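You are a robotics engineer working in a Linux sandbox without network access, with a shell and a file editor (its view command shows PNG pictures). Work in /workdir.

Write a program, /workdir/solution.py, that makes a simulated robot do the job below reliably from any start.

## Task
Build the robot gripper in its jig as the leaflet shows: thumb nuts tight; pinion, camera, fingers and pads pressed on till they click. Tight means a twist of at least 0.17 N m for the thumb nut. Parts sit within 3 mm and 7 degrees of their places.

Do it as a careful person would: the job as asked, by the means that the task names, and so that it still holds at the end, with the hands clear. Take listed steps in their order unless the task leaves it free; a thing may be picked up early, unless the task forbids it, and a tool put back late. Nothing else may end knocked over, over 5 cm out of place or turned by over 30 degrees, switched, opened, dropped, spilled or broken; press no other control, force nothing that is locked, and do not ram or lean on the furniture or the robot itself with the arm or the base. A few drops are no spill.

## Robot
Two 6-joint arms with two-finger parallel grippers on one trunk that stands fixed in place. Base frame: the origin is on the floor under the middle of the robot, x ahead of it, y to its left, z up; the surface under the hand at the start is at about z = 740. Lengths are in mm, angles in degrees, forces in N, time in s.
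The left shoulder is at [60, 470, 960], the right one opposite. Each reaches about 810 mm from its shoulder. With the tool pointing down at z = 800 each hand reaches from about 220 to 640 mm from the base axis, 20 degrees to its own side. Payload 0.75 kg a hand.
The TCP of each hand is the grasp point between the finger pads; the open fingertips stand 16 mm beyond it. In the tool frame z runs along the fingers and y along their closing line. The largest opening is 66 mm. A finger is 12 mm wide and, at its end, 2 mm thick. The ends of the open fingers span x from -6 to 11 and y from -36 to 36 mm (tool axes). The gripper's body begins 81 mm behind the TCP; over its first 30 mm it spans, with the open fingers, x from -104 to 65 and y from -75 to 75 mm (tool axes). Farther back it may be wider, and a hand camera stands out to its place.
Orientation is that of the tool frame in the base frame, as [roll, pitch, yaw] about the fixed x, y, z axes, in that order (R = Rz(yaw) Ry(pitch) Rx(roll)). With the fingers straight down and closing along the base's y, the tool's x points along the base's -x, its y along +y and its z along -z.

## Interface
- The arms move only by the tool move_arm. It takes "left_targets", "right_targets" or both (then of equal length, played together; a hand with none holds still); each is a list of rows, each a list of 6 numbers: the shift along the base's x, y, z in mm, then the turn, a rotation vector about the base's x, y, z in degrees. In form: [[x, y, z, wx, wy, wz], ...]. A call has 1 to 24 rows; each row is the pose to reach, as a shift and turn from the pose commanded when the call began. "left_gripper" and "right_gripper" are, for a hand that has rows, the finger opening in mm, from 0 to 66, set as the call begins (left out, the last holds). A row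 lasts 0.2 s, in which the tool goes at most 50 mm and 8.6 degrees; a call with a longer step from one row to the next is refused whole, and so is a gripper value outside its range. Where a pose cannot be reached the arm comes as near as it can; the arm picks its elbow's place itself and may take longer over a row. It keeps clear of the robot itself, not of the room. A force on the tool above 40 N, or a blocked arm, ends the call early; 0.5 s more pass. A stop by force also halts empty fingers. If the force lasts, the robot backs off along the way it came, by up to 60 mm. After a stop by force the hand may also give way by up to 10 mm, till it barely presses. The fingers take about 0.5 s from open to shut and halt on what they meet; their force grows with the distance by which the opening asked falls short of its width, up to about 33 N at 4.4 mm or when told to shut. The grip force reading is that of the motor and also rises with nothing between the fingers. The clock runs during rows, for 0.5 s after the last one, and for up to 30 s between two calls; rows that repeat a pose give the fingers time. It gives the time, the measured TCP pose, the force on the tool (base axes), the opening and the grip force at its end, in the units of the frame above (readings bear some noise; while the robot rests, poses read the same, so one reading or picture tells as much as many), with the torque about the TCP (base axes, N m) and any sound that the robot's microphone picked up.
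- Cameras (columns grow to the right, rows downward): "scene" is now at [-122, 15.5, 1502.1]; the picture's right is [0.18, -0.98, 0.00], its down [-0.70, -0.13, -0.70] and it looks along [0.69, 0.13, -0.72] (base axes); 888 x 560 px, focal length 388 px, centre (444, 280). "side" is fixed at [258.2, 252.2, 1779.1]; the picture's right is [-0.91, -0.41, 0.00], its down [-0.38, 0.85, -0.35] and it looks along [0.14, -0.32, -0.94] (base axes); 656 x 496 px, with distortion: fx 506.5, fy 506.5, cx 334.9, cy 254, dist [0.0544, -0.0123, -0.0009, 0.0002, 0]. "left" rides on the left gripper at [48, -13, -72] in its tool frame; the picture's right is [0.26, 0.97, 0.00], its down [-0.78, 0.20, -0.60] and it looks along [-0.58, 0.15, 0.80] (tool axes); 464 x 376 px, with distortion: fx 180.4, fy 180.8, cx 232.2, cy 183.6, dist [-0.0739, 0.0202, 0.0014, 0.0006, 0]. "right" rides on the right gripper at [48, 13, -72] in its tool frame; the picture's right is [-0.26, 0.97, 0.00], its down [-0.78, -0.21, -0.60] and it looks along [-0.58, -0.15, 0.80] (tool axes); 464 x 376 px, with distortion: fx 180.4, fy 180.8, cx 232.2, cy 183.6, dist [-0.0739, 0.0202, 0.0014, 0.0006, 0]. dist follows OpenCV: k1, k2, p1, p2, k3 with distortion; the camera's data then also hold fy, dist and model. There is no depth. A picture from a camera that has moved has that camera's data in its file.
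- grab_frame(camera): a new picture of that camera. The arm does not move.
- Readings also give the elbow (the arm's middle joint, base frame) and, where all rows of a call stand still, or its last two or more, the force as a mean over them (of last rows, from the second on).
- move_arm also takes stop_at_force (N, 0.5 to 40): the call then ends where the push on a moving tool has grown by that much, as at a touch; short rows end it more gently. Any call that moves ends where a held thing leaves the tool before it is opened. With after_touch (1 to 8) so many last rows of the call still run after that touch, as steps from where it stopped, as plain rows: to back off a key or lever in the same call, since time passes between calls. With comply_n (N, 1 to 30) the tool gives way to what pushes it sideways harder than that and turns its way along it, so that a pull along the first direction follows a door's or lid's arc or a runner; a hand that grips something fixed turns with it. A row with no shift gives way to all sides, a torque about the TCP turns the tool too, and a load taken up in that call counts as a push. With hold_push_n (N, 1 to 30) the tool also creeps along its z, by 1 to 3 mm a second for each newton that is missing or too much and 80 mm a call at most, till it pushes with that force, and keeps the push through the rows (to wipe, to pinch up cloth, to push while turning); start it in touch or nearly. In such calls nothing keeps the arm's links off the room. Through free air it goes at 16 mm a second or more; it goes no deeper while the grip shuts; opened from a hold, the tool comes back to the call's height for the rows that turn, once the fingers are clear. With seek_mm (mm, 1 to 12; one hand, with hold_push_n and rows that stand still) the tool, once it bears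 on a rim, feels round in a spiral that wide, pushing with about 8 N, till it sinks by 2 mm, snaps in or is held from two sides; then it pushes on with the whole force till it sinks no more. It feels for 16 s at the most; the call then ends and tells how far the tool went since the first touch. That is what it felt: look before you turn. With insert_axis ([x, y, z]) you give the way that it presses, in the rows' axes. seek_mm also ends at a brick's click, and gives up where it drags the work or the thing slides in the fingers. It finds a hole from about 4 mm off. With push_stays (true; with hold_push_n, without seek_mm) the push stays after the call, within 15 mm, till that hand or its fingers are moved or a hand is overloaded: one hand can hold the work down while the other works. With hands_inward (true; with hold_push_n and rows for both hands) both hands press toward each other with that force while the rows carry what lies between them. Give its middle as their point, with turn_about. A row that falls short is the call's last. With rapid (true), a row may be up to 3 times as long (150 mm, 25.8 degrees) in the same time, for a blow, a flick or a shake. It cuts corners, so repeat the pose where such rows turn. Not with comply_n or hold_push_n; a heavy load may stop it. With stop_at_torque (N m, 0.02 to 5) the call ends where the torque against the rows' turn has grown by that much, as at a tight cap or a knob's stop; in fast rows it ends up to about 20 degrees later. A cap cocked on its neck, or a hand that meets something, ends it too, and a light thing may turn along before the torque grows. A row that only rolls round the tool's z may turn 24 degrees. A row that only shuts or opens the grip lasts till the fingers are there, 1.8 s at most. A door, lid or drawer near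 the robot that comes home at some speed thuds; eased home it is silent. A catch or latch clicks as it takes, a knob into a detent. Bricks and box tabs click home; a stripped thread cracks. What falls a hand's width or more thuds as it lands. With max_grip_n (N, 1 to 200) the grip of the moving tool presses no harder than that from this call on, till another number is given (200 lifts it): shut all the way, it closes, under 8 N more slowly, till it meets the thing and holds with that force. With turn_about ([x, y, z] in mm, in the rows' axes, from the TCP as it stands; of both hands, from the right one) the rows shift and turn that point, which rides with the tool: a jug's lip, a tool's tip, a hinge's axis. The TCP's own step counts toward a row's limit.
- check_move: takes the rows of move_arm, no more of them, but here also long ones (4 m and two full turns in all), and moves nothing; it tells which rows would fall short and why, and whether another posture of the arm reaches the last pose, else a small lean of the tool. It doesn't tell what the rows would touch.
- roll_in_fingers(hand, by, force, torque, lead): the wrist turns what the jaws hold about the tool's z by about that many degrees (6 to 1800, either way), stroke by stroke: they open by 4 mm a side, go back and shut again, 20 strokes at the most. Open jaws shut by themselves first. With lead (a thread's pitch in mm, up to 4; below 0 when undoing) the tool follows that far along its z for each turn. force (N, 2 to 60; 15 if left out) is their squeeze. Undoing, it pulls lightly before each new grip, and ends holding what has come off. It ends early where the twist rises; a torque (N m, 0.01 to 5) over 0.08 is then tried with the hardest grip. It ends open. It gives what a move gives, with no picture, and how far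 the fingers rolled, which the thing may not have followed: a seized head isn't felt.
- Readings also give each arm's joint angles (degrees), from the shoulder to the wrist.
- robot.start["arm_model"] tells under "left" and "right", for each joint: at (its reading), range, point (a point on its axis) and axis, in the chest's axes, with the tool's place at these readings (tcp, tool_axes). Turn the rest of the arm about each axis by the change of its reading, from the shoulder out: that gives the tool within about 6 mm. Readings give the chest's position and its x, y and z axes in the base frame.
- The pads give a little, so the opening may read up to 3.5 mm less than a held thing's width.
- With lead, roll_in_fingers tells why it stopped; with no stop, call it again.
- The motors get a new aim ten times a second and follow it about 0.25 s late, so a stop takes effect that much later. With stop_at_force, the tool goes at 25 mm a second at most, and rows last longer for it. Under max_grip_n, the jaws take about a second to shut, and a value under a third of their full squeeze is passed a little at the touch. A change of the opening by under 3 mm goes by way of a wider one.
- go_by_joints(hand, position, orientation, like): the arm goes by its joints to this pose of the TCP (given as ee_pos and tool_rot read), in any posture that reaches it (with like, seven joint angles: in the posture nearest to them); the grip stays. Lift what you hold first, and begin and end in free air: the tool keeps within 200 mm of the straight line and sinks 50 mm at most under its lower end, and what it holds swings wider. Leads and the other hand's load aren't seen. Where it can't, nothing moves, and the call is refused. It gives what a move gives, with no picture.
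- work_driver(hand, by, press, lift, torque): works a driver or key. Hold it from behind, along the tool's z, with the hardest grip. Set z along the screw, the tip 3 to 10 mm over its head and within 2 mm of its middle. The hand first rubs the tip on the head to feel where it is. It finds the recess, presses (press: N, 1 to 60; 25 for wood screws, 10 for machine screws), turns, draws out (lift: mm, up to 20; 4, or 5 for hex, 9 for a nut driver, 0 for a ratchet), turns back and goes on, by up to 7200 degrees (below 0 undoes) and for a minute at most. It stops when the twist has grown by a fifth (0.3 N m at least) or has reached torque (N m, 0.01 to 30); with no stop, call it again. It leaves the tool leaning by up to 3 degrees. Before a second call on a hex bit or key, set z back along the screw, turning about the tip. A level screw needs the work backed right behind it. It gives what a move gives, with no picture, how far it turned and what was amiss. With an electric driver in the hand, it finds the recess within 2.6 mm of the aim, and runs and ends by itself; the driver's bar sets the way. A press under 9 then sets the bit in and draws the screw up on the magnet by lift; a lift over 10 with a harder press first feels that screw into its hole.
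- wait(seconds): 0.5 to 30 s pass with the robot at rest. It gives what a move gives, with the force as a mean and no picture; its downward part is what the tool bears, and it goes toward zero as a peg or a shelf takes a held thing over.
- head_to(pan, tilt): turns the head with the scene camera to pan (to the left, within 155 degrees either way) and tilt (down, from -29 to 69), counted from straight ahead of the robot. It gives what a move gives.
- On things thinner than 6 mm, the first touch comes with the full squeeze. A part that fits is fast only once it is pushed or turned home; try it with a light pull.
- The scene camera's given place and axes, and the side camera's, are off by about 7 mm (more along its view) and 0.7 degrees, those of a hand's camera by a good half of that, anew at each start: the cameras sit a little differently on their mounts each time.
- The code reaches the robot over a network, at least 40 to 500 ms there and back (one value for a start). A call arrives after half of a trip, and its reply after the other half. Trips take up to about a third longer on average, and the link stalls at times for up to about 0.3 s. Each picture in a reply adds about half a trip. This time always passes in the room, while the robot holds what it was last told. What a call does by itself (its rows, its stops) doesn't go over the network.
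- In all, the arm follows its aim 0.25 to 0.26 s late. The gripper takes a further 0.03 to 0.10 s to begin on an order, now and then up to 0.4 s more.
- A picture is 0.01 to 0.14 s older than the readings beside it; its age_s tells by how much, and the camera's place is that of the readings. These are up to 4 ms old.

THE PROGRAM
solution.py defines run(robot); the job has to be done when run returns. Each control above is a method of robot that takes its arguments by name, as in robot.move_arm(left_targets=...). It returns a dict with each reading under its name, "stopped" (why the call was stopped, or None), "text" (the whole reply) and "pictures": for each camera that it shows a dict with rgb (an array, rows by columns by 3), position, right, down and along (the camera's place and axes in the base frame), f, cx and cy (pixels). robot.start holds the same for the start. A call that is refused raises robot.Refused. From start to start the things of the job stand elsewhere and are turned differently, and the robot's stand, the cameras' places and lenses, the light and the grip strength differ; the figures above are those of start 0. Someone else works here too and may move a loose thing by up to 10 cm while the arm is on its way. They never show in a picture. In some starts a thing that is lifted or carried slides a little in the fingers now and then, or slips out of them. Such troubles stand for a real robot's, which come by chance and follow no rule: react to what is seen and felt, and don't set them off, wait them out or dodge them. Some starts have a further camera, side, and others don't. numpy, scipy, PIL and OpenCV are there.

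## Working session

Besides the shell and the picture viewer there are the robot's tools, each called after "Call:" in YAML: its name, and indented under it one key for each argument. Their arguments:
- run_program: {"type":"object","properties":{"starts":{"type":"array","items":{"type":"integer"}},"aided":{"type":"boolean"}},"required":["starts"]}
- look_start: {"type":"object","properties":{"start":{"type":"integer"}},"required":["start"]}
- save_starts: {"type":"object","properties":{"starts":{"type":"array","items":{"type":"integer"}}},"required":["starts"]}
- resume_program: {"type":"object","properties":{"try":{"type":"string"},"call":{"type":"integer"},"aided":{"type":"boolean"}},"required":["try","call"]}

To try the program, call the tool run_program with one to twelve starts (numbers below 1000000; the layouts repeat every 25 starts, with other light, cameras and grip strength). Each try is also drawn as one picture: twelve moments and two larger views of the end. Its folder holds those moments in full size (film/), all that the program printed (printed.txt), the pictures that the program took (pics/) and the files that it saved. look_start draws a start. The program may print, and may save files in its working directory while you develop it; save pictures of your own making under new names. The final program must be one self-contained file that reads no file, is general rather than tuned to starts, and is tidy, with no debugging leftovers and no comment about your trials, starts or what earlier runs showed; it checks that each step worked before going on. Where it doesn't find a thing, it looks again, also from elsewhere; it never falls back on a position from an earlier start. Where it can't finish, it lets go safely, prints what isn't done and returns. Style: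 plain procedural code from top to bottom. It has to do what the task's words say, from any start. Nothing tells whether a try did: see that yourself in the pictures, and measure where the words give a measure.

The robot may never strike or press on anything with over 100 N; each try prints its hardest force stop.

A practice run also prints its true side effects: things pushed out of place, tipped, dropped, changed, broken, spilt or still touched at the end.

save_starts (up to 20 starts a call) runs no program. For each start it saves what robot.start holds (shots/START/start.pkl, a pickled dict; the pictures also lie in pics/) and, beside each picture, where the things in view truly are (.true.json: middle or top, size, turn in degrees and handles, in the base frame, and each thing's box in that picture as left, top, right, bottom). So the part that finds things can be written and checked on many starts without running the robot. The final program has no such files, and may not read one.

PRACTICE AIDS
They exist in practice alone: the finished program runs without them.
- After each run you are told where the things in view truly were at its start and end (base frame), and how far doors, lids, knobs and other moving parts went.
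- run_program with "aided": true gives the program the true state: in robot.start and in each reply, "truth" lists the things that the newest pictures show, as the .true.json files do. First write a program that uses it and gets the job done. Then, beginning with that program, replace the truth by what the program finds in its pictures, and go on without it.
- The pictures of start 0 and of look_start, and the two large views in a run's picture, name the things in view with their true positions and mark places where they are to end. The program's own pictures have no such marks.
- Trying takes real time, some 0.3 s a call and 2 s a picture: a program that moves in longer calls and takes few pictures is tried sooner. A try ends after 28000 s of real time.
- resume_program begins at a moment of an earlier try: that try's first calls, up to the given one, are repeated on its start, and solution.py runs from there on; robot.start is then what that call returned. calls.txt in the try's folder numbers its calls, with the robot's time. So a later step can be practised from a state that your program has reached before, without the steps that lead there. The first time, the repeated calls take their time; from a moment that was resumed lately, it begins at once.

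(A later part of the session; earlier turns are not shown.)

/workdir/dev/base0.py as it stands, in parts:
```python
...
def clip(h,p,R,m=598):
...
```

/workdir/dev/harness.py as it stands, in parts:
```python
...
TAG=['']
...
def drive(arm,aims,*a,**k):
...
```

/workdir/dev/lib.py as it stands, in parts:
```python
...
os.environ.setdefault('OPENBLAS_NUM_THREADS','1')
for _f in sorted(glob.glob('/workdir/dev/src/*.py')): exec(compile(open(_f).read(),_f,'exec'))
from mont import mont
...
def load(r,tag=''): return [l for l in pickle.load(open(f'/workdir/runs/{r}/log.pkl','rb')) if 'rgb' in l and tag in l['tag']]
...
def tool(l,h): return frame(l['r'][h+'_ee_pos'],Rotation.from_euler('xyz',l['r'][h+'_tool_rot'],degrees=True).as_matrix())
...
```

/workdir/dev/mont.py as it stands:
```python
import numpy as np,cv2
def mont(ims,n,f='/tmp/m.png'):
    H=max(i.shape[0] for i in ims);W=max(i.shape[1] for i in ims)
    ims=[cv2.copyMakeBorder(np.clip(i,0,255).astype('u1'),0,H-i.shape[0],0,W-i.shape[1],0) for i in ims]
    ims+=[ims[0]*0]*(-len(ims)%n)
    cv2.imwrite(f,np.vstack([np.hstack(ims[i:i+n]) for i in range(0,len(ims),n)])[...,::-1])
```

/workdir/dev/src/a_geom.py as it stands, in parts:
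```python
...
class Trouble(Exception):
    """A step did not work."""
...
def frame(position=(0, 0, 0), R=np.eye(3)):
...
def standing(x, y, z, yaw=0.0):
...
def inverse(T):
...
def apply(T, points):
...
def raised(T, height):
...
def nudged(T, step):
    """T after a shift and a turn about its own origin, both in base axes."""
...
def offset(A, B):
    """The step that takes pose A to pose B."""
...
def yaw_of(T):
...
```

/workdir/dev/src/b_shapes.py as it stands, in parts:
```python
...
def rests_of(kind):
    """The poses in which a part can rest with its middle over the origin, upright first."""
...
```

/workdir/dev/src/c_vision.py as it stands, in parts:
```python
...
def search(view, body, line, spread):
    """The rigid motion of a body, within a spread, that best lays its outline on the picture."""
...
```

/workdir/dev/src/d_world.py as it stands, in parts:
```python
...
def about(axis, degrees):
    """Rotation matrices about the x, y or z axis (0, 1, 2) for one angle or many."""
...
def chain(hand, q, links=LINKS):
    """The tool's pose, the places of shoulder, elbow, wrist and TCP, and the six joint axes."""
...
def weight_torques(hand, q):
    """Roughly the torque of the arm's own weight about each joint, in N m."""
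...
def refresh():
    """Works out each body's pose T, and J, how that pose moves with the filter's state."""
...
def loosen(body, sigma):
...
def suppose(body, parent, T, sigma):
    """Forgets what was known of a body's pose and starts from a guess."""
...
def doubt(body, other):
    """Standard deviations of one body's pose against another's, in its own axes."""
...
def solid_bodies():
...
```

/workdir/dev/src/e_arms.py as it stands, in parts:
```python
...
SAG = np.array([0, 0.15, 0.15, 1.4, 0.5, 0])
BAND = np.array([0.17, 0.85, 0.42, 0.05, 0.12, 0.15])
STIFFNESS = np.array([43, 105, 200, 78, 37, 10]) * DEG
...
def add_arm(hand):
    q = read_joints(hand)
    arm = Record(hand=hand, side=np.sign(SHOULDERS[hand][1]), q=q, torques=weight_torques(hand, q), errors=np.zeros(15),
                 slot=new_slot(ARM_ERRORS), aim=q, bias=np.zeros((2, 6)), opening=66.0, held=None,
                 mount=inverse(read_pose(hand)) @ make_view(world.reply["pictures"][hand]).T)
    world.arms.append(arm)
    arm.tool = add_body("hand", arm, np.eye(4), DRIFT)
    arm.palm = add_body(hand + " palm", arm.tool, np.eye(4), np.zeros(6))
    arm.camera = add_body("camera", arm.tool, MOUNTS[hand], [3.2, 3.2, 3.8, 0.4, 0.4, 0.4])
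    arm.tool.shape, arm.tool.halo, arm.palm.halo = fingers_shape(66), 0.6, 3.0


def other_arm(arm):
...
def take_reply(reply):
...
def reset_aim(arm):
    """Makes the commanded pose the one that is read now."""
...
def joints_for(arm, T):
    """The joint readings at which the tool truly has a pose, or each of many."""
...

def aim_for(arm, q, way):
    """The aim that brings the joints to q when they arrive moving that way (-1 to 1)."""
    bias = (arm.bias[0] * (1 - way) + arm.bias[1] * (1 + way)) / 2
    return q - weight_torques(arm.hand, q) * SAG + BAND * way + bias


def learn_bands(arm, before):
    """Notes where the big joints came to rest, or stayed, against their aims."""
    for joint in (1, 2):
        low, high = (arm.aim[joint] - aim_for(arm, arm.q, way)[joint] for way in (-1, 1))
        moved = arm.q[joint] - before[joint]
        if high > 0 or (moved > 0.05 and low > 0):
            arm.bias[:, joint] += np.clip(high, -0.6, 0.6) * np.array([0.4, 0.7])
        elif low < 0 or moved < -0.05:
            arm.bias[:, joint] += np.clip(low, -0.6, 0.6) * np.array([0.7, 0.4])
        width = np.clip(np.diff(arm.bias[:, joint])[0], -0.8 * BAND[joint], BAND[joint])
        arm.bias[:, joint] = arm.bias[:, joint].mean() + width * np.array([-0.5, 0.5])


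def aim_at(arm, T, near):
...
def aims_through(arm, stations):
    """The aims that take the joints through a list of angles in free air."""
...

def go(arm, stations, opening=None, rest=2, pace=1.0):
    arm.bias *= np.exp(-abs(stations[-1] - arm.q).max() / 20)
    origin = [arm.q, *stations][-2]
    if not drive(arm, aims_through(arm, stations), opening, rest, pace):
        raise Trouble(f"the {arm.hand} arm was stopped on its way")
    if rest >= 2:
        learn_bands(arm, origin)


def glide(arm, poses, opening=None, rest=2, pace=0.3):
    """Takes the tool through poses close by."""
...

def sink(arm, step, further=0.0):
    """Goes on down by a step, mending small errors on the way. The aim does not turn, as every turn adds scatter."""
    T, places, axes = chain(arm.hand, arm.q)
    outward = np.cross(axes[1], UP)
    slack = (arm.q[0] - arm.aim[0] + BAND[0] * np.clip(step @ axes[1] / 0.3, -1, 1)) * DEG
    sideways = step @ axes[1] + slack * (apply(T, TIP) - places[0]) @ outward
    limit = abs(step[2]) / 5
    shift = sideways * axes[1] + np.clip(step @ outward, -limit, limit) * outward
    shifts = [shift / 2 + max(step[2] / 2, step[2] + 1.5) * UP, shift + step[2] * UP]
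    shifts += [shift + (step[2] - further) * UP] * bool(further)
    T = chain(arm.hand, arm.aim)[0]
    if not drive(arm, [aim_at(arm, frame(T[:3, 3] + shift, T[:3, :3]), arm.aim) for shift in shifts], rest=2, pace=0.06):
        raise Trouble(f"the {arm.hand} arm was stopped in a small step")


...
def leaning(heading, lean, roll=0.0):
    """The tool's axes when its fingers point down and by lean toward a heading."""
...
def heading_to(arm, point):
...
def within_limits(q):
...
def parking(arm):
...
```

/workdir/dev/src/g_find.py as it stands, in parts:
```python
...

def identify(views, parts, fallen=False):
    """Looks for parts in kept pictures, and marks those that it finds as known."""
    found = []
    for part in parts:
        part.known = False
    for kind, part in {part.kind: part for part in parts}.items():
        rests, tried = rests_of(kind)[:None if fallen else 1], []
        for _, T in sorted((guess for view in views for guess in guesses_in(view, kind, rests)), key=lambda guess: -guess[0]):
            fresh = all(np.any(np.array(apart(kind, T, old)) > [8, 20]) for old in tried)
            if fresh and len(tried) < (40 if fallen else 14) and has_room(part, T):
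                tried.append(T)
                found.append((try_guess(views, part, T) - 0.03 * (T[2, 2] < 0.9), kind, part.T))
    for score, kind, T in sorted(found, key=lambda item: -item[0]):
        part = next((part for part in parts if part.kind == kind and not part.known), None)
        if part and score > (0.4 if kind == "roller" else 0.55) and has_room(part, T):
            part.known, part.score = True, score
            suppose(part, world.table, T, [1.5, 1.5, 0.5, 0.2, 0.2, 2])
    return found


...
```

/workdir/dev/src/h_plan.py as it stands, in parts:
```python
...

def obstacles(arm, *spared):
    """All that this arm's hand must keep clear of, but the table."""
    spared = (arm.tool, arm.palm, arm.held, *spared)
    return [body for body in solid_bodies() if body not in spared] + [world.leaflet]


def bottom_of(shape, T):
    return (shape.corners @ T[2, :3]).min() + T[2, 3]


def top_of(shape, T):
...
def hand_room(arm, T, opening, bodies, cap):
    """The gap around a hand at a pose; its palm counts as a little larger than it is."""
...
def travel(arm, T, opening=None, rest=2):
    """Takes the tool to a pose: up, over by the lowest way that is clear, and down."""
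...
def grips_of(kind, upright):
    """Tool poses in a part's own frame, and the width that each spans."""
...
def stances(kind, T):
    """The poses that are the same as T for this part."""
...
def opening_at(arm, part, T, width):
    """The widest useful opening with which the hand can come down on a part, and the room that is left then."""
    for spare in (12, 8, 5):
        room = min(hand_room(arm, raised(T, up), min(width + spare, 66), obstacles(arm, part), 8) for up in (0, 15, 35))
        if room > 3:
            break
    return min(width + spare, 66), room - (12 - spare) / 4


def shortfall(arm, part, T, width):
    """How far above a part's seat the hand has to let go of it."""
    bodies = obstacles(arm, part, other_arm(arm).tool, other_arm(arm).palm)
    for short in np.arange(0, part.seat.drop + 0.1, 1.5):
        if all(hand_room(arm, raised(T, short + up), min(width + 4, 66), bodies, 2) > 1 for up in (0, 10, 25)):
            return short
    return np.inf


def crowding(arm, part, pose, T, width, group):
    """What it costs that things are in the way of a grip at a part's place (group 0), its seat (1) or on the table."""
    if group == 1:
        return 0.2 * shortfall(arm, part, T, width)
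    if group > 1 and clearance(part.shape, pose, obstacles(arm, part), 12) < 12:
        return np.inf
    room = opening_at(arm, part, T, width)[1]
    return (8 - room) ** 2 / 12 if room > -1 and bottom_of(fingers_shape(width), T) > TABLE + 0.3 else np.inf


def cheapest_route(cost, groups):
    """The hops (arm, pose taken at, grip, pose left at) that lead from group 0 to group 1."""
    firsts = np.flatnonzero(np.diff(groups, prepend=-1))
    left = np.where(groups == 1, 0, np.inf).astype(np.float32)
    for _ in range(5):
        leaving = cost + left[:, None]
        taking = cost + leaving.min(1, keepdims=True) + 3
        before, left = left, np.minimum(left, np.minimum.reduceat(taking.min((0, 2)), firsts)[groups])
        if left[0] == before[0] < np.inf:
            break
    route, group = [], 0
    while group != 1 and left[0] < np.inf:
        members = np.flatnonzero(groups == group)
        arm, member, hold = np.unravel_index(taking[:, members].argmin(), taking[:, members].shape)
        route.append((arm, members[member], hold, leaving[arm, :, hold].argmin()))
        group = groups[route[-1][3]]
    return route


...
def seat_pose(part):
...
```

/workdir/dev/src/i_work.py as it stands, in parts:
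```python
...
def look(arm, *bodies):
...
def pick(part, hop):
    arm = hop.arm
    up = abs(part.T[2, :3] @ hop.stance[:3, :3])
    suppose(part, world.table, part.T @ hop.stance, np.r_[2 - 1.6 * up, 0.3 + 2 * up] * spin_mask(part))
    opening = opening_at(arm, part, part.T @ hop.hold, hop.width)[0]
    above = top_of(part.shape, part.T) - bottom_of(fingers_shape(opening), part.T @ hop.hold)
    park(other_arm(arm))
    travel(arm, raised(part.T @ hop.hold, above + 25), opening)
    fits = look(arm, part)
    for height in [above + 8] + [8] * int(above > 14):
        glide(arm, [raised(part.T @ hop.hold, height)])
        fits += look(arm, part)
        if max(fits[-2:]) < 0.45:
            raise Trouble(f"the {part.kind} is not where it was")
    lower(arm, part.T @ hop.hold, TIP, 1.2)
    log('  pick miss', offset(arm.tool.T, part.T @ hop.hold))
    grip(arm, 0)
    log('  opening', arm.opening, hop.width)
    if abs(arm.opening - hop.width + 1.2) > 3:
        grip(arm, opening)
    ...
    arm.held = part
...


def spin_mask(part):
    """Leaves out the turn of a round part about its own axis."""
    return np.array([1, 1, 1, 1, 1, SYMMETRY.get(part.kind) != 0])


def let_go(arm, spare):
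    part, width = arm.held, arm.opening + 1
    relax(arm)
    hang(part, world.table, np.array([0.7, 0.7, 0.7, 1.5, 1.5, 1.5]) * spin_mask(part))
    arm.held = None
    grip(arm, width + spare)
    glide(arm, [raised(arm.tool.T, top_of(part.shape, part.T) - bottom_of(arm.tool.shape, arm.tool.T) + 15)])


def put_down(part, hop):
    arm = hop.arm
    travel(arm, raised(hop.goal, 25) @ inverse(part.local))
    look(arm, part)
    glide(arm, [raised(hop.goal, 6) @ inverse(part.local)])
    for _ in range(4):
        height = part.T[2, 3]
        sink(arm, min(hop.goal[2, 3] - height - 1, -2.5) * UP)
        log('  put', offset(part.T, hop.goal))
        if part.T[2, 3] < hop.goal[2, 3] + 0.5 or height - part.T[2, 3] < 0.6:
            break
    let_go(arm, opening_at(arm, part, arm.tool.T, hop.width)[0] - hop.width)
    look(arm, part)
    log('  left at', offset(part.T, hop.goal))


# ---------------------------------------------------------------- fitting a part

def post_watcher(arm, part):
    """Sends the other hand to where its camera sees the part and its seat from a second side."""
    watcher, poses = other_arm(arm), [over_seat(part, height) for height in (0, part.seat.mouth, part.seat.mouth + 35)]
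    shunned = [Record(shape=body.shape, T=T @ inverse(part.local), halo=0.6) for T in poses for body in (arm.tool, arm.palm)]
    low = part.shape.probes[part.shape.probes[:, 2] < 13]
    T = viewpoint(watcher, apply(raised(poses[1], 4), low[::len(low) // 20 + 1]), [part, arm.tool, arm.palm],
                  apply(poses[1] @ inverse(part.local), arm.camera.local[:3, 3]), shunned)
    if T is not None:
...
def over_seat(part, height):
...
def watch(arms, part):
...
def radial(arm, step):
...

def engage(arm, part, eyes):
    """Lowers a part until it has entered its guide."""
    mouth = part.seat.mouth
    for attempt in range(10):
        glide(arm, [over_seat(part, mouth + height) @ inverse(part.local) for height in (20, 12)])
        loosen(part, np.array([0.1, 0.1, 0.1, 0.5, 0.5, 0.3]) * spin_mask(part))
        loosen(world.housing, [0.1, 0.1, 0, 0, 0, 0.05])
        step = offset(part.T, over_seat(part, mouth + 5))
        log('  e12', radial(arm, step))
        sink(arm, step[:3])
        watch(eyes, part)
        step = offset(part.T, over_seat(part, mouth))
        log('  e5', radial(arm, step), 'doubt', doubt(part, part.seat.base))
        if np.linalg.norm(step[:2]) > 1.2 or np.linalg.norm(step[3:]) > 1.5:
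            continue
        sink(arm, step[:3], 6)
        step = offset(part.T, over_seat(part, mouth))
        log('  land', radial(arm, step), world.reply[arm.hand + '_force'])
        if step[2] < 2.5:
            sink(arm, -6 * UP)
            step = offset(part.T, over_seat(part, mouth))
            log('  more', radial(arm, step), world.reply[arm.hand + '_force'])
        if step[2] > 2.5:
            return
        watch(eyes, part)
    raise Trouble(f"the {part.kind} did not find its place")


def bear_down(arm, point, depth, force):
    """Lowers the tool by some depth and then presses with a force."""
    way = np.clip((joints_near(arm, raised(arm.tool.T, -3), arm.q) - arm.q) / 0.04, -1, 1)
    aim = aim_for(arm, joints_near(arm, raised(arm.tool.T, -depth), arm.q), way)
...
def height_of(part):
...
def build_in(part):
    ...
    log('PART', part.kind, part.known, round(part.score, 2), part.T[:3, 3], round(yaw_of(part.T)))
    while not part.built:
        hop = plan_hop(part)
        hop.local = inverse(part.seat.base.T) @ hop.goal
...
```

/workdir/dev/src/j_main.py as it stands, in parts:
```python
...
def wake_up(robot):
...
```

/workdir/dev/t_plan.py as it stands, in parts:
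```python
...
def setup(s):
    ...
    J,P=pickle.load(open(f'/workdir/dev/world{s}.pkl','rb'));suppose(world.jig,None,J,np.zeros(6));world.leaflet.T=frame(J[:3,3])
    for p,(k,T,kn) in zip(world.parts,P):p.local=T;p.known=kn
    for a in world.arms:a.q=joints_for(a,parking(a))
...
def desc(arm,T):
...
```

```bash
cd /workdir && cp solution.py dev/exp_build.py && cat > solution.py <<'EOF'
import sys
sys.path.insert(0,'/workdir/dev')
from harness import *
@guarded
def run(robot):
    wake_up(robot)
    for arm in world.arms:
        reset_aim(arm);go(arm,[joints_for(arm,parking(arm))],30,3)
    h=43;c=SHOULDERS[arm.hand]*[1,1,0]+about(2,h)@[670,0,880]
    T=frame(c,leaning(h,30));go(arm,[joints_for(arm,raised(T,30))])
    def rows(*ds):
        A=chain(arm.hand,arm.aim)[0];q0,a0=arm.q,arm.aim;R=[np.r_[about(2,h)@np.array(d,float),0,0,0] for d in ds]
        take_reply(robot.move_arm(right_targets=[r.tolist() for r in R]));arm.aim=aim_at(arm,nudged(A,R[-1]),arm.aim)
        MOVES.append(dict(h=arm.hand,q0=q0,a0=a0,aim=arm.aim,q=arm.q,tag=TAG[0]))
    for name,ds in (('one',[7]),('one+rest',[7,7,7]),('three',[2.3,4.6,7]),('three+rest',[2.3,4.6,7,7,7]),('slow',np.linspace(0,7,15)[1:])):
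        for k in range(10):
            TAG[0]=name;arm.bias*=0;glide(arm,[raised(T,24),raised(T,14)])
            for j in range(3):rows(*[(0,0,-d) for d in ds])
EOF
cat > dev/t_sink.py <<'EOF'
import sys;sys.path.insert(0,'/workdir/dev')
from lib import *
M=pickle.load(open(glob.glob(f'runs/{sys.argv[1]}*/moves.pkl')[0],'rb'));n=int(sys.argv[2])
for t,g in itertools.groupby(M,key=lambda m:m['tag']):
    g=list(g)
    if not t:continue
    D=np.array([m['q']-m['aim'] for m in g]).reshape(-1,n,6);P=np.array([about(2,-43)@apply(chain(m['h'],m['q'])[0],TIP) for m in g]).reshape(-1,n,3)
    print(t,g[0]['q'].round())
    for j in range(n):print('  q-aim',D[:,j].mean(0),'sd',D[:,j].std(0),'pos',P[:,j].mean(0)-P[:,0].mean(0),'sd',P[:,j].std(0),'step sd',(P[:,j]-P[:,max(j-1,0)]).std(0))
EOF
```

```text
(no output)
```

Call:
run_program:
  starts: [2]
  aided: true

```text
start 2: the program ran to its end; ended at 405 s after 205 calls; force stops 0; side effects: none; picture: runs/021_start2/film.png
truly, at the start (base frame, mm): servo motor middle [414.0, 158.0, 767.0], turned -106.0 degrees; motor controller middle [397.0, 218.0, 760.0], turned -85.0 degrees; battery pack middle [346.0, 275.0, 760.0], turned -74.0 degrees; guide deck middle [522.0, 162.0, 751.0], turned -87.0 degrees; slotted cover middle [660.0, 248.0, 748.0], turned -108.0 degrees; orange rack bar middle [316.0, -204.0, 757.0], turned -62.0 degrees; steel roller middle [417.0, -122.0, 745.0], turned -59.0 degrees; cover spacer middle [634.0, -319.0, 746.0], turned -77.0 degrees; blue rack bar middle [453.0, -366.0, 757.0], turned -111.0 degrees; steel roller middle [453.0, -212.0, 745.0], turned -79.0 degrees; cover spacer middle [510.0, -418.0, 746.0], turned -115.0 degrees; brass pinion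 middle [562.0, 316.0, 745.0], turned -110.0 degrees; thumb nut middle [667.0, -127.0, 751.0], turned -58.0 degrees; thumb nut middle [557.0, -254.0, 751.0], turned -67.0 degrees; palm camera middle [619.0, -220.0, 749.0], turned -106.0 degrees; orange finger middle [579.0, -385.0, 770.0], turned -92.0 degrees
truly, at the end (base frame, mm): servo motor middle [414.0, 158.0, 767.0], turned -106.0 degrees; motor controller middle [397.0, 218.0, 760.0], turned -85.0 degrees; battery pack middle [346.0, 275.0, 760.0], turned -74.0 degrees; guide deck middle [522.0, 162.0, 751.0], turned -87.0 degrees; slotted cover middle [660.0, 248.0, 748.0], turned -108.0 degrees; orange rack bar middle [316.0, -204.0, 757.0], turned -62.0 degrees; steel roller middle [417.0, -122.0, 745.0], turned -59.0 degrees; cover spacer middle [634.0, -319.0, 746.0], turned -77.0 degrees; blue rack bar middle [453.0, -366.0, 757.0], turned -111.0 degrees; steel roller middle [453.0, -212.0, 745.0], turned -79.0 degrees; cover spacer middle [510.0, -418.0, 746.0], turned -115.0 degrees; brass pinion middle [562.0, 316.0, 745.0], turned -110.0 degrees; thumb nut middle [667.0, -127.0, 751.0], turned -58.0 degrees; thumb nut middle [557.0, -254.0, 751.0], turned -67.0 degrees; palm camera middle [619.0, -220.0, 749.0], turned -106.0 degrees; orange finger middle [579.0, -385.0, 770.0], turned -92.0 degrees
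```

```bash
cd /workdir && python dev/t_sink.py 021 4
```

```text
one [43. 51. 46. -0. 53. -0.]
  q-aim [ 0.04  0.6   0.15 -0.04  0.36 -0.13] sd [0.07 0.35 0.74 0.16 0.52 0.23] pos [0. 0. 0.] sd [1.03 0.66 3.85] step sd [0. 0. 0.]
  q-aim [ 0.04  0.51  0.03 -0.05  0.47 -0.1 ] sd [0.07 0.36 0.7  0.16 0.48 0.24] pos [ 0.17 -0.11 -5.32] sd [0.91 0.62 2.12] step sd [0.66 0.18 2.07]
  q-aim [ 0.03  0.47  0.03 -0.06  0.42 -0.07] sd [0.07 0.31 0.65 0.16 0.47 0.24] pos [  0.35  -0.19 -11.67] sd [0.7  0.64 1.33] step sd [0.35 0.21 1.57]
  q-aim [ 0.02  0.49  0.06 -0.06  0.44 -0.03] sd [0.08 0.22 0.48 0.19 0.33 0.24] pos [  0.02  -0.33 -19.27] sd [0.71 0.69 1.17] step sd [0.61 0.21 1.12]
one+rest [43. 52. 44. -0. 54. -0.]
  q-aim [ 0.02  0.64  0.   -0.05  0.41 -0.09] sd [0.03 0.23 0.56 0.09 0.43 0.13] pos [0. 0. 0.] sd [0.78 0.34 2.08] step sd [0. 0. 0.]
  q-aim [ 0.02  0.54  0.12 -0.04  0.41 -0.05] sd [0.02 0.21 0.44 0.11 0.35 0.11] pos [-0.37 -0.01 -6.63] sd [0.6  0.29 1.68] step sd [0.73 0.22 1.53]
  q-aim [ 0.01  0.48  0.16 -0.05  0.37 -0.03] sd [0.02 0.23 0.49 0.11 0.37 0.13] pos [ -0.41  -0.06 -13.18] sd [0.73 0.28 1.02] step sd [0.47 0.13 1.24]
  q-aim [ 0.01  0.51  0.08 -0.05  0.38 -0.02] sd [0.02 0.32 0.56 0.11 0.34 0.12] pos [ -0.23  -0.14 -20.01] sd [0.93 0.23 1.28] step sd [0.45 0.19 1.38]
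three [43. 52. 45.  0. 54. -0.]
  q-aim [ 0.05  0.64  0.08 -0.13  0.35 -0.08] sd [0.06 0.19 0.41 0.1  0.33 0.19] pos [0. 0. 0.] sd [0.74 0.65 2.8 ] step sd [0. 0. 0.]
  q-aim [ 0.04  0.6   0.19 -0.14  0.3   0.04] sd [0.04 0.21 0.5  0.09 0.34 0.19] pos [-0.29 -0.05 -7.12] sd [0.84 0.33 2.43] step sd [0.96 0.41 2.9 ]
  q-aim [ 0.04  0.54  0.07 -0.15  0.4   0.05] sd [0.05 0.27 0.47 0.09 0.37 0.18] pos [ -0.11  -0.14 -12.74] sd [0.44 0.4  1.17] step sd [0.58 0.14 2.18]
  q-aim [ 0.03  0.47  0.2  -0.15  0.35  0.07] sd [0.04 0.19 0.29 0.11 0.21 0.19] pos [ -0.42  -0.24 -19.78] sd [0.53 0.23 1.68] step sd [0.81 0.2  1.62]
three+rest [43. 52. 45. -0. 54.  0.]
  q-aim [ 0.03  0.75  0.02 -0.07  0.4  -0.08] sd [0.12 0.15 0.37 0.15 0.35 0.24] pos [0. 0. 0.] sd [0.56 1.31 2.83] step sd [0. 0. 0.]
  q-aim [ 0.01  0.69  0.01 -0.06  0.42 -0.06] sd [0.11 0.15 0.49 0.16 0.34 0.25] pos [ 0.02 -0.11 -6.17] sd [0.74 1.17 1.89] step sd [0.53 0.25 1.63]
  q-aim [ 0.01  0.62 -0.01 -0.06  0.47 -0.05] sd [0.1  0.18 0.51 0.18 0.38 0.25] pos [ -0.05  -0.14 -12.39] sd [0.96 0.96 1.88] step sd [1.26 0.26 2.83]
  q-aim [ 0.01  0.56 -0.   -0.06  0.47 -0.03] sd [0.09 0.18 0.34 0.18 0.24 0.25] pos [ -0.05  -0.15 -18.65] sd [0.56 0.89 1.11] step sd [0.92 0.16 2.33]
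slow [43. 52. 45. -0. 53.  0.]
  q-aim [ 0.01  0.73  0.01 -0.06  0.46 -0.1 ] sd [0.06 0.26 0.77 0.13 0.51 0.17] pos [0. 0. 0.] sd [1.06 0.46 2.73] step sd [0. 0. 0.]
  q-aim [ 0.01  0.67  0.24 -0.07  0.36 -0.04] sd [0.07 0.23 0.32 0.13 0.32 0.15] pos [-0.6  -0.07 -7.8 ] sd [0.75 0.5  3.23] step sd [1.58 0.15 4.23]
  q-aim [ 0.    0.65  0.27 -0.07  0.33 -0.03] sd [0.06 0.15 0.45 0.09 0.36 0.13] pos [ -0.69  -0.16 -14.71] sd [0.7  0.48 1.91] step sd [0.77 0.18 2.2 ]
  q-aim [ 0.    0.58  0.26 -0.09  0.47  0.01] sd [0.05 0.13 0.27 0.09 0.25 0.15] pos [ -1.08  -0.19 -21.08] sd [0.69 0.43 1.55] step sd [0.82 0.14 2.23]
```

```bash
cd /workdir && python -c "
import sys;sys.path.insert(0,'dev')
from lib import *
M=[m for m in pickle.load(open(glob.glob('runs/021*/moves.pkl')[0],'rb')) if m['tag']]
D=np.array([m['q']-m['aim'] for m in M]).reshape(-1,4,6)
for k in list(range(0,12))+list(range(40,47)):print(k,'q2',D[k,:,1],'q3',D[k,:,2],'q5',D[k,:,4],'sum',D[k][:,[1,2,4]].sum(1))
print(np.corrcoef(D[:,:,2].T));print(np.corrcoef(D[1:,0,2],D[:-1,3,2]))
print([m['reply']['right_joint angles'] for m in M[:12:4]],[m['q'] for m in M[:12:4]])
"; sed -n 8,10p runs/021*/calls.txt | cut -c1-900
```

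```text
0 q2 [ 0.01 -0.06  0.12  0.49] q3 [1.26 1.08 1.01 0.39] q5 [-0.48 -0.33 -0.43  0.02] sum [0.8  0.69 0.7  0.9 ]
1 q2 [0.86 0.65 0.42 0.43] q3 [0.41 0.06 0.21 0.22] q5 [0.21 0.36 0.27 0.34] sum [1.48 1.08 0.91 0.99]
2 q2 [0.26 0.18 0.22 0.3 ] q3 [0.72 0.5  0.59 0.4 ] q5 [0.18 0.32 0.14 0.32] sum [1.15 1.   0.95 1.02]
3 q2 [0.49 0.28 0.24 0.5 ] q3 [ 0.01  0.37  0.27 -0.25] q5 [0.53 0.38 0.42 0.7 ] sum [1.03 1.03 0.93 0.96]
4 q2 [0.35 0.23 0.22 0.06] q3 [0.34 0.38 0.38 0.72] q5 [0.19 0.18 0.13 0.15] sum [0.88 0.79 0.74 0.93]
5 q2 [0.76 0.84 0.94 0.71] q3 [-0.85 -1.09 -1.02 -0.11] q5 [1.19 1.38 1.28 0.71] sum [1.1  1.13 1.2  1.31]
6 q2 [1.1  1.17 1.09 0.96] q3 [-1.26 -1.41 -1.22 -1.14] q5 [1.16 1.26 1.15 1.2 ] sum [1.   1.02 1.02 1.02]
7 q2 [1.11 0.89 0.66 0.52] q3 [0.83 0.2  0.12 0.24] q5 [-0.22  0.32  0.29  0.28] sum [1.72 1.4  1.07 1.05]
8 q2 [0.32 0.41 0.29 0.46] q3 [ 0.44  0.02 -0.03  0.09] q5 [0.08 0.31 0.45 0.24] sum [0.84 0.74 0.71 0.79]
9 q2 [0.73 0.53 0.45 0.48] q3 [-0.39  0.18 -0.05  0.06] q5 [0.73 0.48 0.51 0.49] sum [1.07 1.2  0.91 1.03]
10 q2 [0.89 0.7  0.47 0.6 ] q3 [-0.79 -0.12  0.38  0.38] q5 [0.76 0.47 0.16 0.32] sum [0.85 1.05 1.01 1.3 ]
11 q2 [ 0.43  0.29  0.08 -0.13] q3 [0.11 0.38 0.81 0.98] q5 [0.56 0.58 0.27 0.13] sum [1.1  1.24 1.15 0.98]
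40 q2 [0.54 0.51 0.68 0.69] q3 [0.74 0.47 0.17 0.3 ] q5 [0.07 0.16 0.32 0.43] sum [1.35 1.14 1.17 1.42]
41 q2 [0.89 0.74 0.43 0.28] q3 [0.15 0.38 1.14 0.58] q5 [ 0.27  0.18 -0.12  0.19] sum [1.31 1.3  1.44 1.05]
42 q2 [0.51 0.51 0.68 0.6 ] q3 [0.39 0.08 0.22 0.22] q5 [0.37 0.57 0.37 0.73] sum [1.28 1.15 1.27 1.55]
43 q2 [0.67 0.71 0.6  0.65] q3 [-0.55 -0.06  0.11  0.38] q5 [0.88 0.71 0.49 0.51] sum [1.   1.37 1.2  1.53]
44 q2 [0.89 0.67 0.56 0.58] q3 [-0.84 -0.3  -0.12 -0.12] q5 [0.97 0.8  0.54 0.69] sum [1.02 1.16 0.98 1.15]
45 q2 [0.98 0.78 0.61 0.38] q3 [0.04 0.27 0.56 0.67] q5 [ 0.34  0.27  0.   -0.08] sum [1.36 1.32 1.17 0.98]
46 q2 [0.61 0.63 0.48 0.68] q3 [0.9  0.4  0.83 0.5 ] q5 [-0.19  0.09 -0.19  0.43] sum [1.32 1.12 1.11 1.62]
[[1.   0.62 0.48 0.38]
 [0.62 1.   0.75 0.59]
 [0.48 0.75 1.   0.68]
 [0.38 0.59 0.68 1.  ]]
[[ 1.  -0.2]
 [-0.2  1. ]]
[[43.1, 51.1, 0.0, 45.9, -0.2, 52.9, -0.4], [42.9, 51.9, 0.0, 45.0, 0.3, 53.6, -0.4], [43.1, 51.3, 0.0, 45.4, 0.0, 53.6, -0.1]] [array([43.05, 51.05, 45.91, -0.18, 52.93, -0.34]), array([42.89, 51.9 , 45.06,  0.29, 53.62, -0.42]), array([43.11, 51.29, 45.37, -0.01, 53.59, -0.08])]
8 14.7 s move_arm
9 15.5 s move_arm
10 18.4 s move_arm
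```

```bash
cd /workdir
python -c "
import sys;sys.path.insert(0,'dev')
from lib import *
for f in sorted(glob.glob('runs/0[12][0156]*/moves.pkl')):
  M=pickle.load(open(f,'rb'))
  for h in ('left','right'):
    X=[(m['q']-m['aim'],weight_torques(h,m['q']),np.sign(m['q']-m['q0']),abs(m['q']-m['q0'])) for m in M if m['h']==h and len(m['args'][0])==3 and m['args'][0][1]>=2 and m['args'][0][2]==1.0]
    if len(X)<6:continue
    X=np.array(X);o=[]
    for j in range(6):
        k=X[:,3,j]>2;y=X[k,0,j]-X[k,1,j]*SAG[j];A=np.c_[np.ones(k.sum()),-X[k,2,j]];c=np.linalg.lstsq(A,y,rcond=None)[0];o.append(c)
    print(f[5:16],h[0],len(X),'off',np.array(o)[:,0],'band',np.array(o)[:,1])
q=np.array([43,52,45,0,53,0.]);print(weight_torques('right',q)*SAG-BAND*[0,1,1,0,-1,0])
"
```

```text
011_start3/ l 7 off [ 0.05 -0.04 -1.03 -0.43  1.27  0.11] band [ 0.12  0.66 -0.49  0.18 -0.53 -1.16]
011_start3/ r 27 off [-0.04 -0.38  0.1  -0.39  0.3   0.03] band [ 0.15  1.11  0.51  0.28 -0.15 -0.86]
015_start2/ l 14 off [-0.14 -0.3  -0.05  0.12 -0.02 -0.09] band [ 0.03  1.12  0.78  0.23 -0.14  0.15]
015_start2/ r 17 off [ 0.03  0.03  0.    0.09 -0.09  0.08] band [-0.05  0.76  0.3  -0.    0.11  0.24]
016_start0/ l 13 off [-0.07 -0.03 -0.12 -0.07  0.12 -0.08] band [0.11 0.82 0.4  0.1  0.21 0.29]
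016_start0/ r 13 off [-0.   -0.16  0.09 -0.    0.1   0.14] band [0.08 0.81 0.41 0.06 0.25 0.29]
016_start13 l 13 off [ 0.02 -0.07 -0.04  0.08  0.13  0.04] band [0.01 0.79 0.38 0.09 0.19 0.13]
016_start13 r 13 off [ 0.01 -0.02 -0.01  0.04 -0.05 -0.03] band [0.02 0.82 0.32 0.02 0.11 0.15]
016_start18 l 13 off [-0.05 -0.02 -0.02  0.16  0.06 -0.04] band [0.08 0.78 0.42 0.04 0.26 0.15]
016_start18 r 13 off [ 0.09 -0.09  0.14 -0.02 -0.11  0.1 ] band [0.   0.83 0.38 0.08 0.15 0.14]
016_start5/ l 13 off [-0.   -0.03 -0.03  0.09 -0.04 -0.01] band [0.09 0.81 0.43 0.02 0.18 0.17]
016_start5/ r 13 off [ 0.16 -0.16  0.21 -0.02 -0.17  0.08] band [ 0.04  0.83  0.48 -0.    0.15  0.16]
016_start9/ l 12 off [-0.02 -0.14  0.14 -0.02 -0.17  0.01] band [-0.01  0.73  0.25  0.02  0.13  0.06]
016_start9/ r 13 off [ 0.1   0.02 -0.09  0.06  0.02  0.17] band [0.08 0.71 0.37 0.08 0.19 0.24]
020_start2/ r 7 off [ 0.04 -0.01  0.17 -0.34 -0.26  0.11] band [-0.02  0.87  0.39 -0.01  0.03  0.  ]Traceback (most recent call last):
  File "<string>", line 7, in <module>
    X=[(m['q']-m['aim'],weight_torques(h,m['q']),np.sign(m['q']-m['q0']),abs(m['q']-m['q0'])) for m in M if m['h']==h and len(m['args'][0])==3 and m['args'][0][1]>=2 and m['args'][0][2]==1.0]
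                                                                                                                              ~^^^^^^^^
KeyError: 'args'
```

```bash
cd /workdir && cat > dev/ed.py <<'EOF'
import glob,re
def path(k):return glob.glob(f'/workdir/dev/src/{k}*.py')[0]
def rep(k,a,b,n=1):
    f=path(k);s=open(f).read();assert s.count(a)>=1 and (n==0 or s.count(a)==n),(s.count(a),a);open(f,'w').write(s.replace(a,b))
def fn(text,name=None):
    """replace (or delete, with text='') the top-level function of that name"""
    name=name or re.search(r'def (\w+)',text).group(1)
    for f in glob.glob('/workdir/dev/src/*.py'):
        s=open(f).read();m=re.search(r'^(@[^\n]*\n)?def '+name+r'\(.*?(?=^\S|\Z)',s,re.S|re.M)
        if m:open(f,'w').write(s[:m.start()]+(text.strip('\n')+'\n\n\n' if text else '')+s[m.end():]);return
    raise KeyError(name)
EOF
cat > dev/show <<'EOF'
#!/usr/bin/env python
import sys,glob,re
s=''.join(open(f).read() for f in sorted(glob.glob('/workdir/dev/src/*.py')))
for n in sys.argv[1:]:print(re.search(r'^def '+n+r'\(.*?(?=^\S|\Z)',s,re.S|re.M).group(0).rstrip())
EOF
chmod +x dev/show; cd dev; python - <<'EOF'
from ed import *
fn('','learn_bands')
fn('''
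def aim_for(arm, q, way):
    """The aim that brings the joints to q when they arrive moving that way (-1 to 1)."""
    return q - weight_torques(arm.hand, q) * SAG + BAND * way
''')
fn('''
def go(arm, stations, opening=None, rest=2, pace=1.0):
    if not drive(arm, aims_through(arm, stations), opening, rest, pace):
        raise Trouble(f"the {arm.hand} arm was stopped on its way")
''')
rep('e',"aim=q, bias=np.zeros((2, 6)), opening","aim=q, opening")
rep('e',"[0.17, 0.85, 0.42, 0.05, 0.12, 0.15]","[0.17, 0.8, 0.42, 0.05, 0.17, 0.17]")
fn('''
def sink(arm, step, further=0.0):
    """Goes on down by a step, mending small errors on the way. The aim does not turn, as every turn adds scatter."""
    T, places, axes = chain(arm.hand, arm.q)
    outward = np.cross(axes[1], UP)
    slack = (arm.q[0] - arm.aim[0] + BAND[0] * np.clip(step @ axes[1] / 0.3, -1, 1)) * DEG
    sideways = step @ axes[1] + slack * (apply(T, TIP) - places[0]) @ outward
    limit = abs(step[2]) / 6
    shift = sideways * axes[1] + np.clip(step @ outward, -limit, limit) * outward + step[2] * UP
    T = nudged(chain(arm.hand, arm.aim)[0], np.r_[shift, 0, 0, 0])
    aims = [aim_at(arm, raised(T, -depth), arm.aim) for depth in np.arange(0, further + 0.1, 1.25)]
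    if not drive(arm, aims, rest=1, pace=0.1):
        raise Trouble(f"the {arm.hand} arm was stopped in a small step")
''')
fn('''
def obstacles(arm, *spared):
    """All that this arm's hand must keep clear of, but the table."""
    spared = (arm.tool, arm.palm, arm.held, *spared)
    return [body for body in solid_bodies() if body not in spared] + [world.leaflet]


def things_around(part):
    return [body for body in (world.jig, world.housing, *world.parts) if body.known and body is not part] + [world.leaflet]
''')
rep('h',"min(width + spare, 66), obstacles(arm, part), 8)","min(width + spare, 66), things_around(part), 8)")
rep('h',"bodies = obstacles(arm, part, other_arm(arm).tool, other_arm(arm).palm)","bodies = things_around(part)")
rep('h',"pose, obstacles(arm, part), 12)","pose, things_around(part), 12)")
fn('''
def lower(arm, wanted):
    """Brings the fingertips down to a pose, by steps that grow smaller."""
    for _ in range(14):
        step = offset(arm.tool.T @ frame(TIP), wanted @ frame(TIP))
        if np.linalg.norm(step[:2]) > 2 + max(-step[2], 0) / 4 or np.linalg.norm(step[3:]) > 1.3 or step[2] > 2.5:
            glide(arm, [raised(wanted, 15), raised(wanted, 8)])
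        elif step[2] < -1.2:
            sink(arm, step[:3] * [1, 1, 0.5] - 0.7 * UP)
        else:
            break
''')
fn('''
def engage(arm, part, eyes):
    """Lowers a part until it has entered its guide.

    Pressed lightly on a rim, the part slides away from the shoulder. So it is set down a little short."""
    mouth, trim = part.seat.mouth, np.zeros(6)
    for attempt in range(12):
        short = np.r_[about(2, heading_to(arm, part.T[:3, 3])) @ [-1.0, 0, 0], 0, 0, 0]
        glide(arm, [nudged(over_seat(part, mouth + height), short + trim) @ inverse(part.local) for height in (19, 11)])
        trim += offset(part.T, nudged(over_seat(part, mouth + 11), short)) / (attempt + 2)
        loosen(part, np.array([0.1, 0.1, 0.1, 0.5, 0.5, 0.3]) * spin_mask(part))
        loosen(world.housing, [0.1, 0.1, 0, 0, 0, 0.05])
        for stair in range(6):
            step = offset(part.T, nudged(over_seat(part, mouth), short))
            if step[2] > -3 and stair:
                break
            sink(arm, np.r_[step[:2], min(step[2] / 2, -1.2)])
            if stair == 0:
                watch(eyes, part)
        log('  over', stair, radial(arm, -step + short), 'doubt', doubt(part, part.seat.base)[:3])
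        if abs(radial(arm, step)[0]) > 1.3 or abs(radial(arm, step)[1]) > 0.8 or np.linalg.norm(step[3:]) > 1.5:
            continue
        sink(arm, np.r_[step[:2], min(step[2], 0)], 5)
        for sweep in range(3):
            log('  land', radial(arm, -offset(part.T, over_seat(part, mouth))))
            if height_of(part) < mouth - 3:
                return
            if sweep < 2:
                sink(arm, np.r_[offset(part.T, over_seat(part, mouth))[:2], -1.25], 5)
    raise Trouble(f"the {part.kind} did not find its place")
''')
fn('''
def put_down(part, hop):
    arm = hop.arm
    travel(arm, raised(hop.goal, 25) @ inverse(part.local))
    look(arm, part)
    glide(arm, [raised(hop.goal, 6) @ inverse(part.local)])
    sink(arm, min(hop.goal[2, 3] - part.T[2, 3] - 3, -1.2) * UP)
    log('  put', offset(part.T, hop.goal))
    let_go(arm, opening_at(arm, part, arm.tool.T, hop.width)[0] - hop.width)
    lies_still(part, on_the_table(part))
    look(arm, part)
    log('  left at', offset(part.T, hop.goal))


def on_the_table(part):
    """The nearest pose in which a part rests on the table."""
    rests = [stance for rest in rests_of(part.kind) for stance in [rest @ standing(0, 0, 0, yaw) for yaw in range(0, 360, SYMMETRY.get(part.kind, 360) or 2)]]
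    rest = max(rests, key=lambda rest: rest[2, :3] @ part.T[2, :3])
    return standing(*apply(part.T, part.shape.middle)[:2], TABLE, yaw_of(part.T @ inverse(rest))) @ rest


def lies_still(part, T):
    up = abs(T[2, :3])
    suppose(part, world.table, T, np.r_[2 - 1.8 * up, 0.2 + 2 * up] * spin_mask(part))
''')
rep('i','''    up = abs(part.T[2, :3] @ hop.stance[:3, :3])
    suppose(part, world.table, part.T @ hop.stance, np.r_[2 - 1.6 * up, 0.3 + 2 * up] * spin_mask(part))
''','''    lies_still(part, part.T @ hop.stance)
    if bottom_of(part.shape, part.T) < TABLE + 3.5:
        lies_still(part, on_the_table(part))
''')
rep('i',"    while not part.built:\n","    for _ in range(5):\n        if part.built:\n            break\n")
EOF
cd ..; python -c "
import sys;sys.path.insert(0,'dev')
from t_plan import *
setup(2)
for p in world.parts[:11]:p.local=seat_pose(p);p.known=p.built=True;refresh()
p=world.parts[11];H,W=grips_of('cover',True)
for arm in world.arms:
  for S in stances('cover',seat_pose(p)):
    for h in H:
        T=S@h
        if within_limits(joints_for(arm,T)):print(arm.hand,desc(arm,T),[(b.kind,round(hand_room(arm,T,62,[b],2),1)) for b in things_around(p) if hand_room(arm,T,62,[b],2)<2])
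"; cp dev/exp_build.py solution.py; sed -i "s/round(p.score,2))/round(float(p.score),2))/" solution.py dev/exp_build.py
```

```text
right h90 l16 q[64, 30, 13, 77, 123] []
right h90 l20 q[62, 35, 17, 72, -59] []
right h90 l20 q[60, 38, 17, 71, 120] []
right h90 l24 q[59, 42, 22, 67, -63] []
right h90 l24 q[58, 44, 22, 66, 116] []
right h90 l28 q[57, 47, 26, 63, -67] []
right h90 l28 q[56, 49, 27, 62, 112] []
right h90 l32 q[55, 51, 32, 60, -72] []
right h90 l32 q[55, 53, 32, 59, 107] []
right h90 l36 q[54, 55, 37, 57, -77] []
right h90 l36 q[54, 56, 38, 56, 102] []
right h90 l40 q[54, 58, 43, 55, -82] []
right h90 l40 q[54, 59, 44, 55, 96] []
right h90 l44 q[53, 61, 49, 54, -88] []
right h90 l44 q[53, 62, 50, 53, 91] []
right h90 l48 q[53, 63, 56, 53, -94] []
right h90 l48 q[53, 64, 56, 53, 85] []
right h90 l52 q[54, 65, 62, 53, -100] []
right h90 l52 q[54, 65, 62, 53, 79] []
right h90 l56 q[54, 66, 68, 54, -105] []
right h90 l56 q[55, 67, 68, 54, 74] []
```

Call:
run_program:
  starts: [2]
  aided: true

```text
start 2: the program ran to its end; ended at 5 s after 3 calls; force stops 0; side effects: none; picture: runs/022_start2/film.png
truly, at the start (base frame, mm): servo motor middle [414.0, 158.0, 767.0], turned -106.0 degrees; motor controller middle [397.0, 218.0, 760.0], turned -85.0 degrees; battery pack middle [346.0, 275.0, 760.0], turned -74.0 degrees; guide deck middle [522.0, 162.0, 751.0], turned -87.0 degrees; slotted cover middle [660.0, 248.0, 748.0], turned -108.0 degrees; orange rack bar middle [316.0, -204.0, 757.0], turned -62.0 degrees; steel roller middle [417.0, -122.0, 745.0], turned -59.0 degrees; cover spacer middle [634.0, -319.0, 746.0], turned -77.0 degrees; blue rack bar middle [453.0, -366.0, 757.0], turned -111.0 degrees;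 steel roller middle [453.0, -212.0, 745.0], turned -79.0 degrees; cover spacer middle [510.0, -418.0, 746.0], turned -115.0 degrees; brass pinion middle [562.0, 316.0, 745.0], turned -110.0 degrees; thumb nut middle [667.0, -127.0, 751.0], turned -58.0 degrees; thumb nut middle [557.0, -254.0, 751.0], turned -67.0 degrees; palm camera middle [619.0, -220.0, 749.0], turned -106.0 degrees; orange finger middle [579.0, -385.0, 770.0], turned -92.0 degrees
truly, at the end (base frame, mm): servo motor middle [414.0, 158.0, 767.0], turned -106.0 degrees; motor controller middle [397.0, 218.0, 760.0], turned -85.0 degrees; battery pack middle [346.0, 275.0, 760.0], turned -74.0 degrees; guide deck middle [522.0, 162.0, 751.0], turned -87.0 degrees; slotted cover middle [660.0, 248.0, 748.0], turned -108.0 degrees; orange rack bar middle [316.0, -204.0, 757.0], turned -62.0 degrees; steel roller middle [417.0, -122.0, 745.0], turned -59.0 degrees; cover spacer middle [634.0, -319.0, 746.0], turned -77.0 degrees; blue rack bar middle [453.0, -366.0, 757.0], turned -111.0 degrees; steel roller middle [453.0, -212.0, 745.0], turned -79.0 degrees; cover spacer middle [510.0, -418.0, 746.0], turned -115.0 degrees; brass pinion middle [562.0, 316.0, 745.0], turned -110.0 degrees; thumb nut middle [667.0, -127.0, 751.0], turned -58.0 degrees; thumb nut middle [557.0, -254.0, 751.0], turned -67.0 degrees; palm camera middle [619.0, -220.0, 749.0], turned -106.0 degrees; orange finger middle [579.0, -385.0, 770.0], turned -92.0 degrees
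^^^^^^^^^^^^^^^
  File "/workdir/dev/harness.py", line 18, in drive
    q0,a0=arm.q,arm.aim;r=_drive(arm,aims,*a,**k);MOVES.append(dict(h=arm.hand,q0=q0,a0=a0,aim=arm.aim,q=arm.q,tag=TAG[0],t=world.reply['time_s'],pose=read_pose(arm.hand),args=(a,k),bias=arm.bias.copy(),reply={x:y for x,y in world.reply.items() if x not in('pictures','truth')}))
                                                                                                                                                                                           ^^^^^^^^
AttributeError: 'Record' object has no attribute 'bias'
```

```bash
cd /workdir && grep -v "   obs" runs/022*/log.txt | cut -c1-200 | head -120
```

```text
[5] Traceback (most recent call last):
  File "/workdir/dev/harness.py", line 29, in run
    try:f(robot)
        ~^^^^^^^
  File "solution.py", line 6, in run
    get_ready(Counted(robot))
    ~~~~~~~~~^^^^^^^^^^^^^^^^
  File "/workdir/dev/src/j_main.py", line 66, in get_ready
    go(arm, [joints_for(arm, parking(arm))], 30, 3)
    ~~^^^^^^^^^^^^^^^^^^^^^^^^^^^^^^^^^^^^^^^^^^^^^
  File "/workdir/dev/src/e_arms.py", line 137, in go
    if not drive(arm, aims_through(arm, stations), opening, rest, pace):
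           ~~~~~^^^^^^^^^^^^^^^^^^^^^^^^^^^^^^^^^^^^^^^^^^^^^^^^^^^^^^^
  File "/workdir/dev/harness.py", line 18, in drive
    q0,a0=arm.q,arm.aim;r=_drive(arm,aims,*a,**k);MOVES.append(dict(h=arm.hand,q0=q0,a0=a0,aim=arm.aim,q=arm.q,tag=TAG[0],t=world.reply['time_s'],pose=read_pose(arm.hand),args=(a,k),bias=arm.bias.copy
                                                                                                                                                                                           ^^^^^^^^
AttributeError: 'Record' object has no attribute 'bias'

[5] cpu 1
```

```bash
cd /workdir && sed -i 's/bias=arm.bias.copy(),//' dev/harness.py && cd dev && python - <<'EOF'
from ed import *
rep('i','''    if bottom_of(part.shape, part.T) < TABLE + 3.5:
        lies_still(part, on_the_table(part))
''','')
fn('','on_the_table');fn('','lies_still')
rep('i',"    lies_still(part, on_the_table(part))\n","    lies_still(part, part.T)\n")
rep('g',"            suppose(part, world.table, T, [1.5, 1.5, 0.5, 0.2, 0.2, 2])\n","            lies_still(part, T)\n")
fn('','spin_mask')
rep('g','def identify(','''def spin_mask(part):
    """Leaves out the turn of a round part about its own axis."""
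    return np.array([1, 1, 1, 1, 1, SYMMETRY.get(part.kind) != 0])


def lies_still(part, T):
    """Notes that a part rests at about this pose: flat on the table, if it is near that."""
    rests = [rest @ standing(0, 0, 0, yaw) for rest in rests_of(part.kind) for yaw in range(0, 360, SYMMETRY.get(part.kind, 360) or 2)]
    rest = max(rests, key=lambda rest: rest[2, :3] @ T[2, :3])
    if abs(T[2, 3] - rest[2, 3] - TABLE) < 4 and rest[2, :3] @ T[2, :3] > 0.99:
        T = standing(*apply(T, part.shape.middle)[:2], TABLE, yaw_of(T @ inverse(rest))) @ rest
    up = abs(T[2, :3])
    suppose(part, world.table, T, np.r_[2 - 1.8 * up, 0.2 + 2 * up] * spin_mask(part))


def identify(''')
rep('i',"lower(arm, part.T @ hop.hold, TIP, 1.2)","lower(arm, part.T @ hop.hold)")
EOF
cd ..; sed -i 's/p.local=T;p.known=kn/lies_still(p,T);p.known=kn/' dev/t_plan.py; python dev/t_plan.py 2 0 5 9 13 18 | grep -E "^no|cover"
```

```text
no grip brings the cover to its place
no grip brings the cover to its place
no grip brings the cover to its place
no grip brings the blue finger to its place
no grip brings the cover to its place
no grip brings the cover to its place
cover l w 58 h-75 l40 q[59, 62, -48, 55, -82] -> SEAT h-90 l40 q[59, 47, -41, 58, -103] [1.2 3.5] 0s
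```

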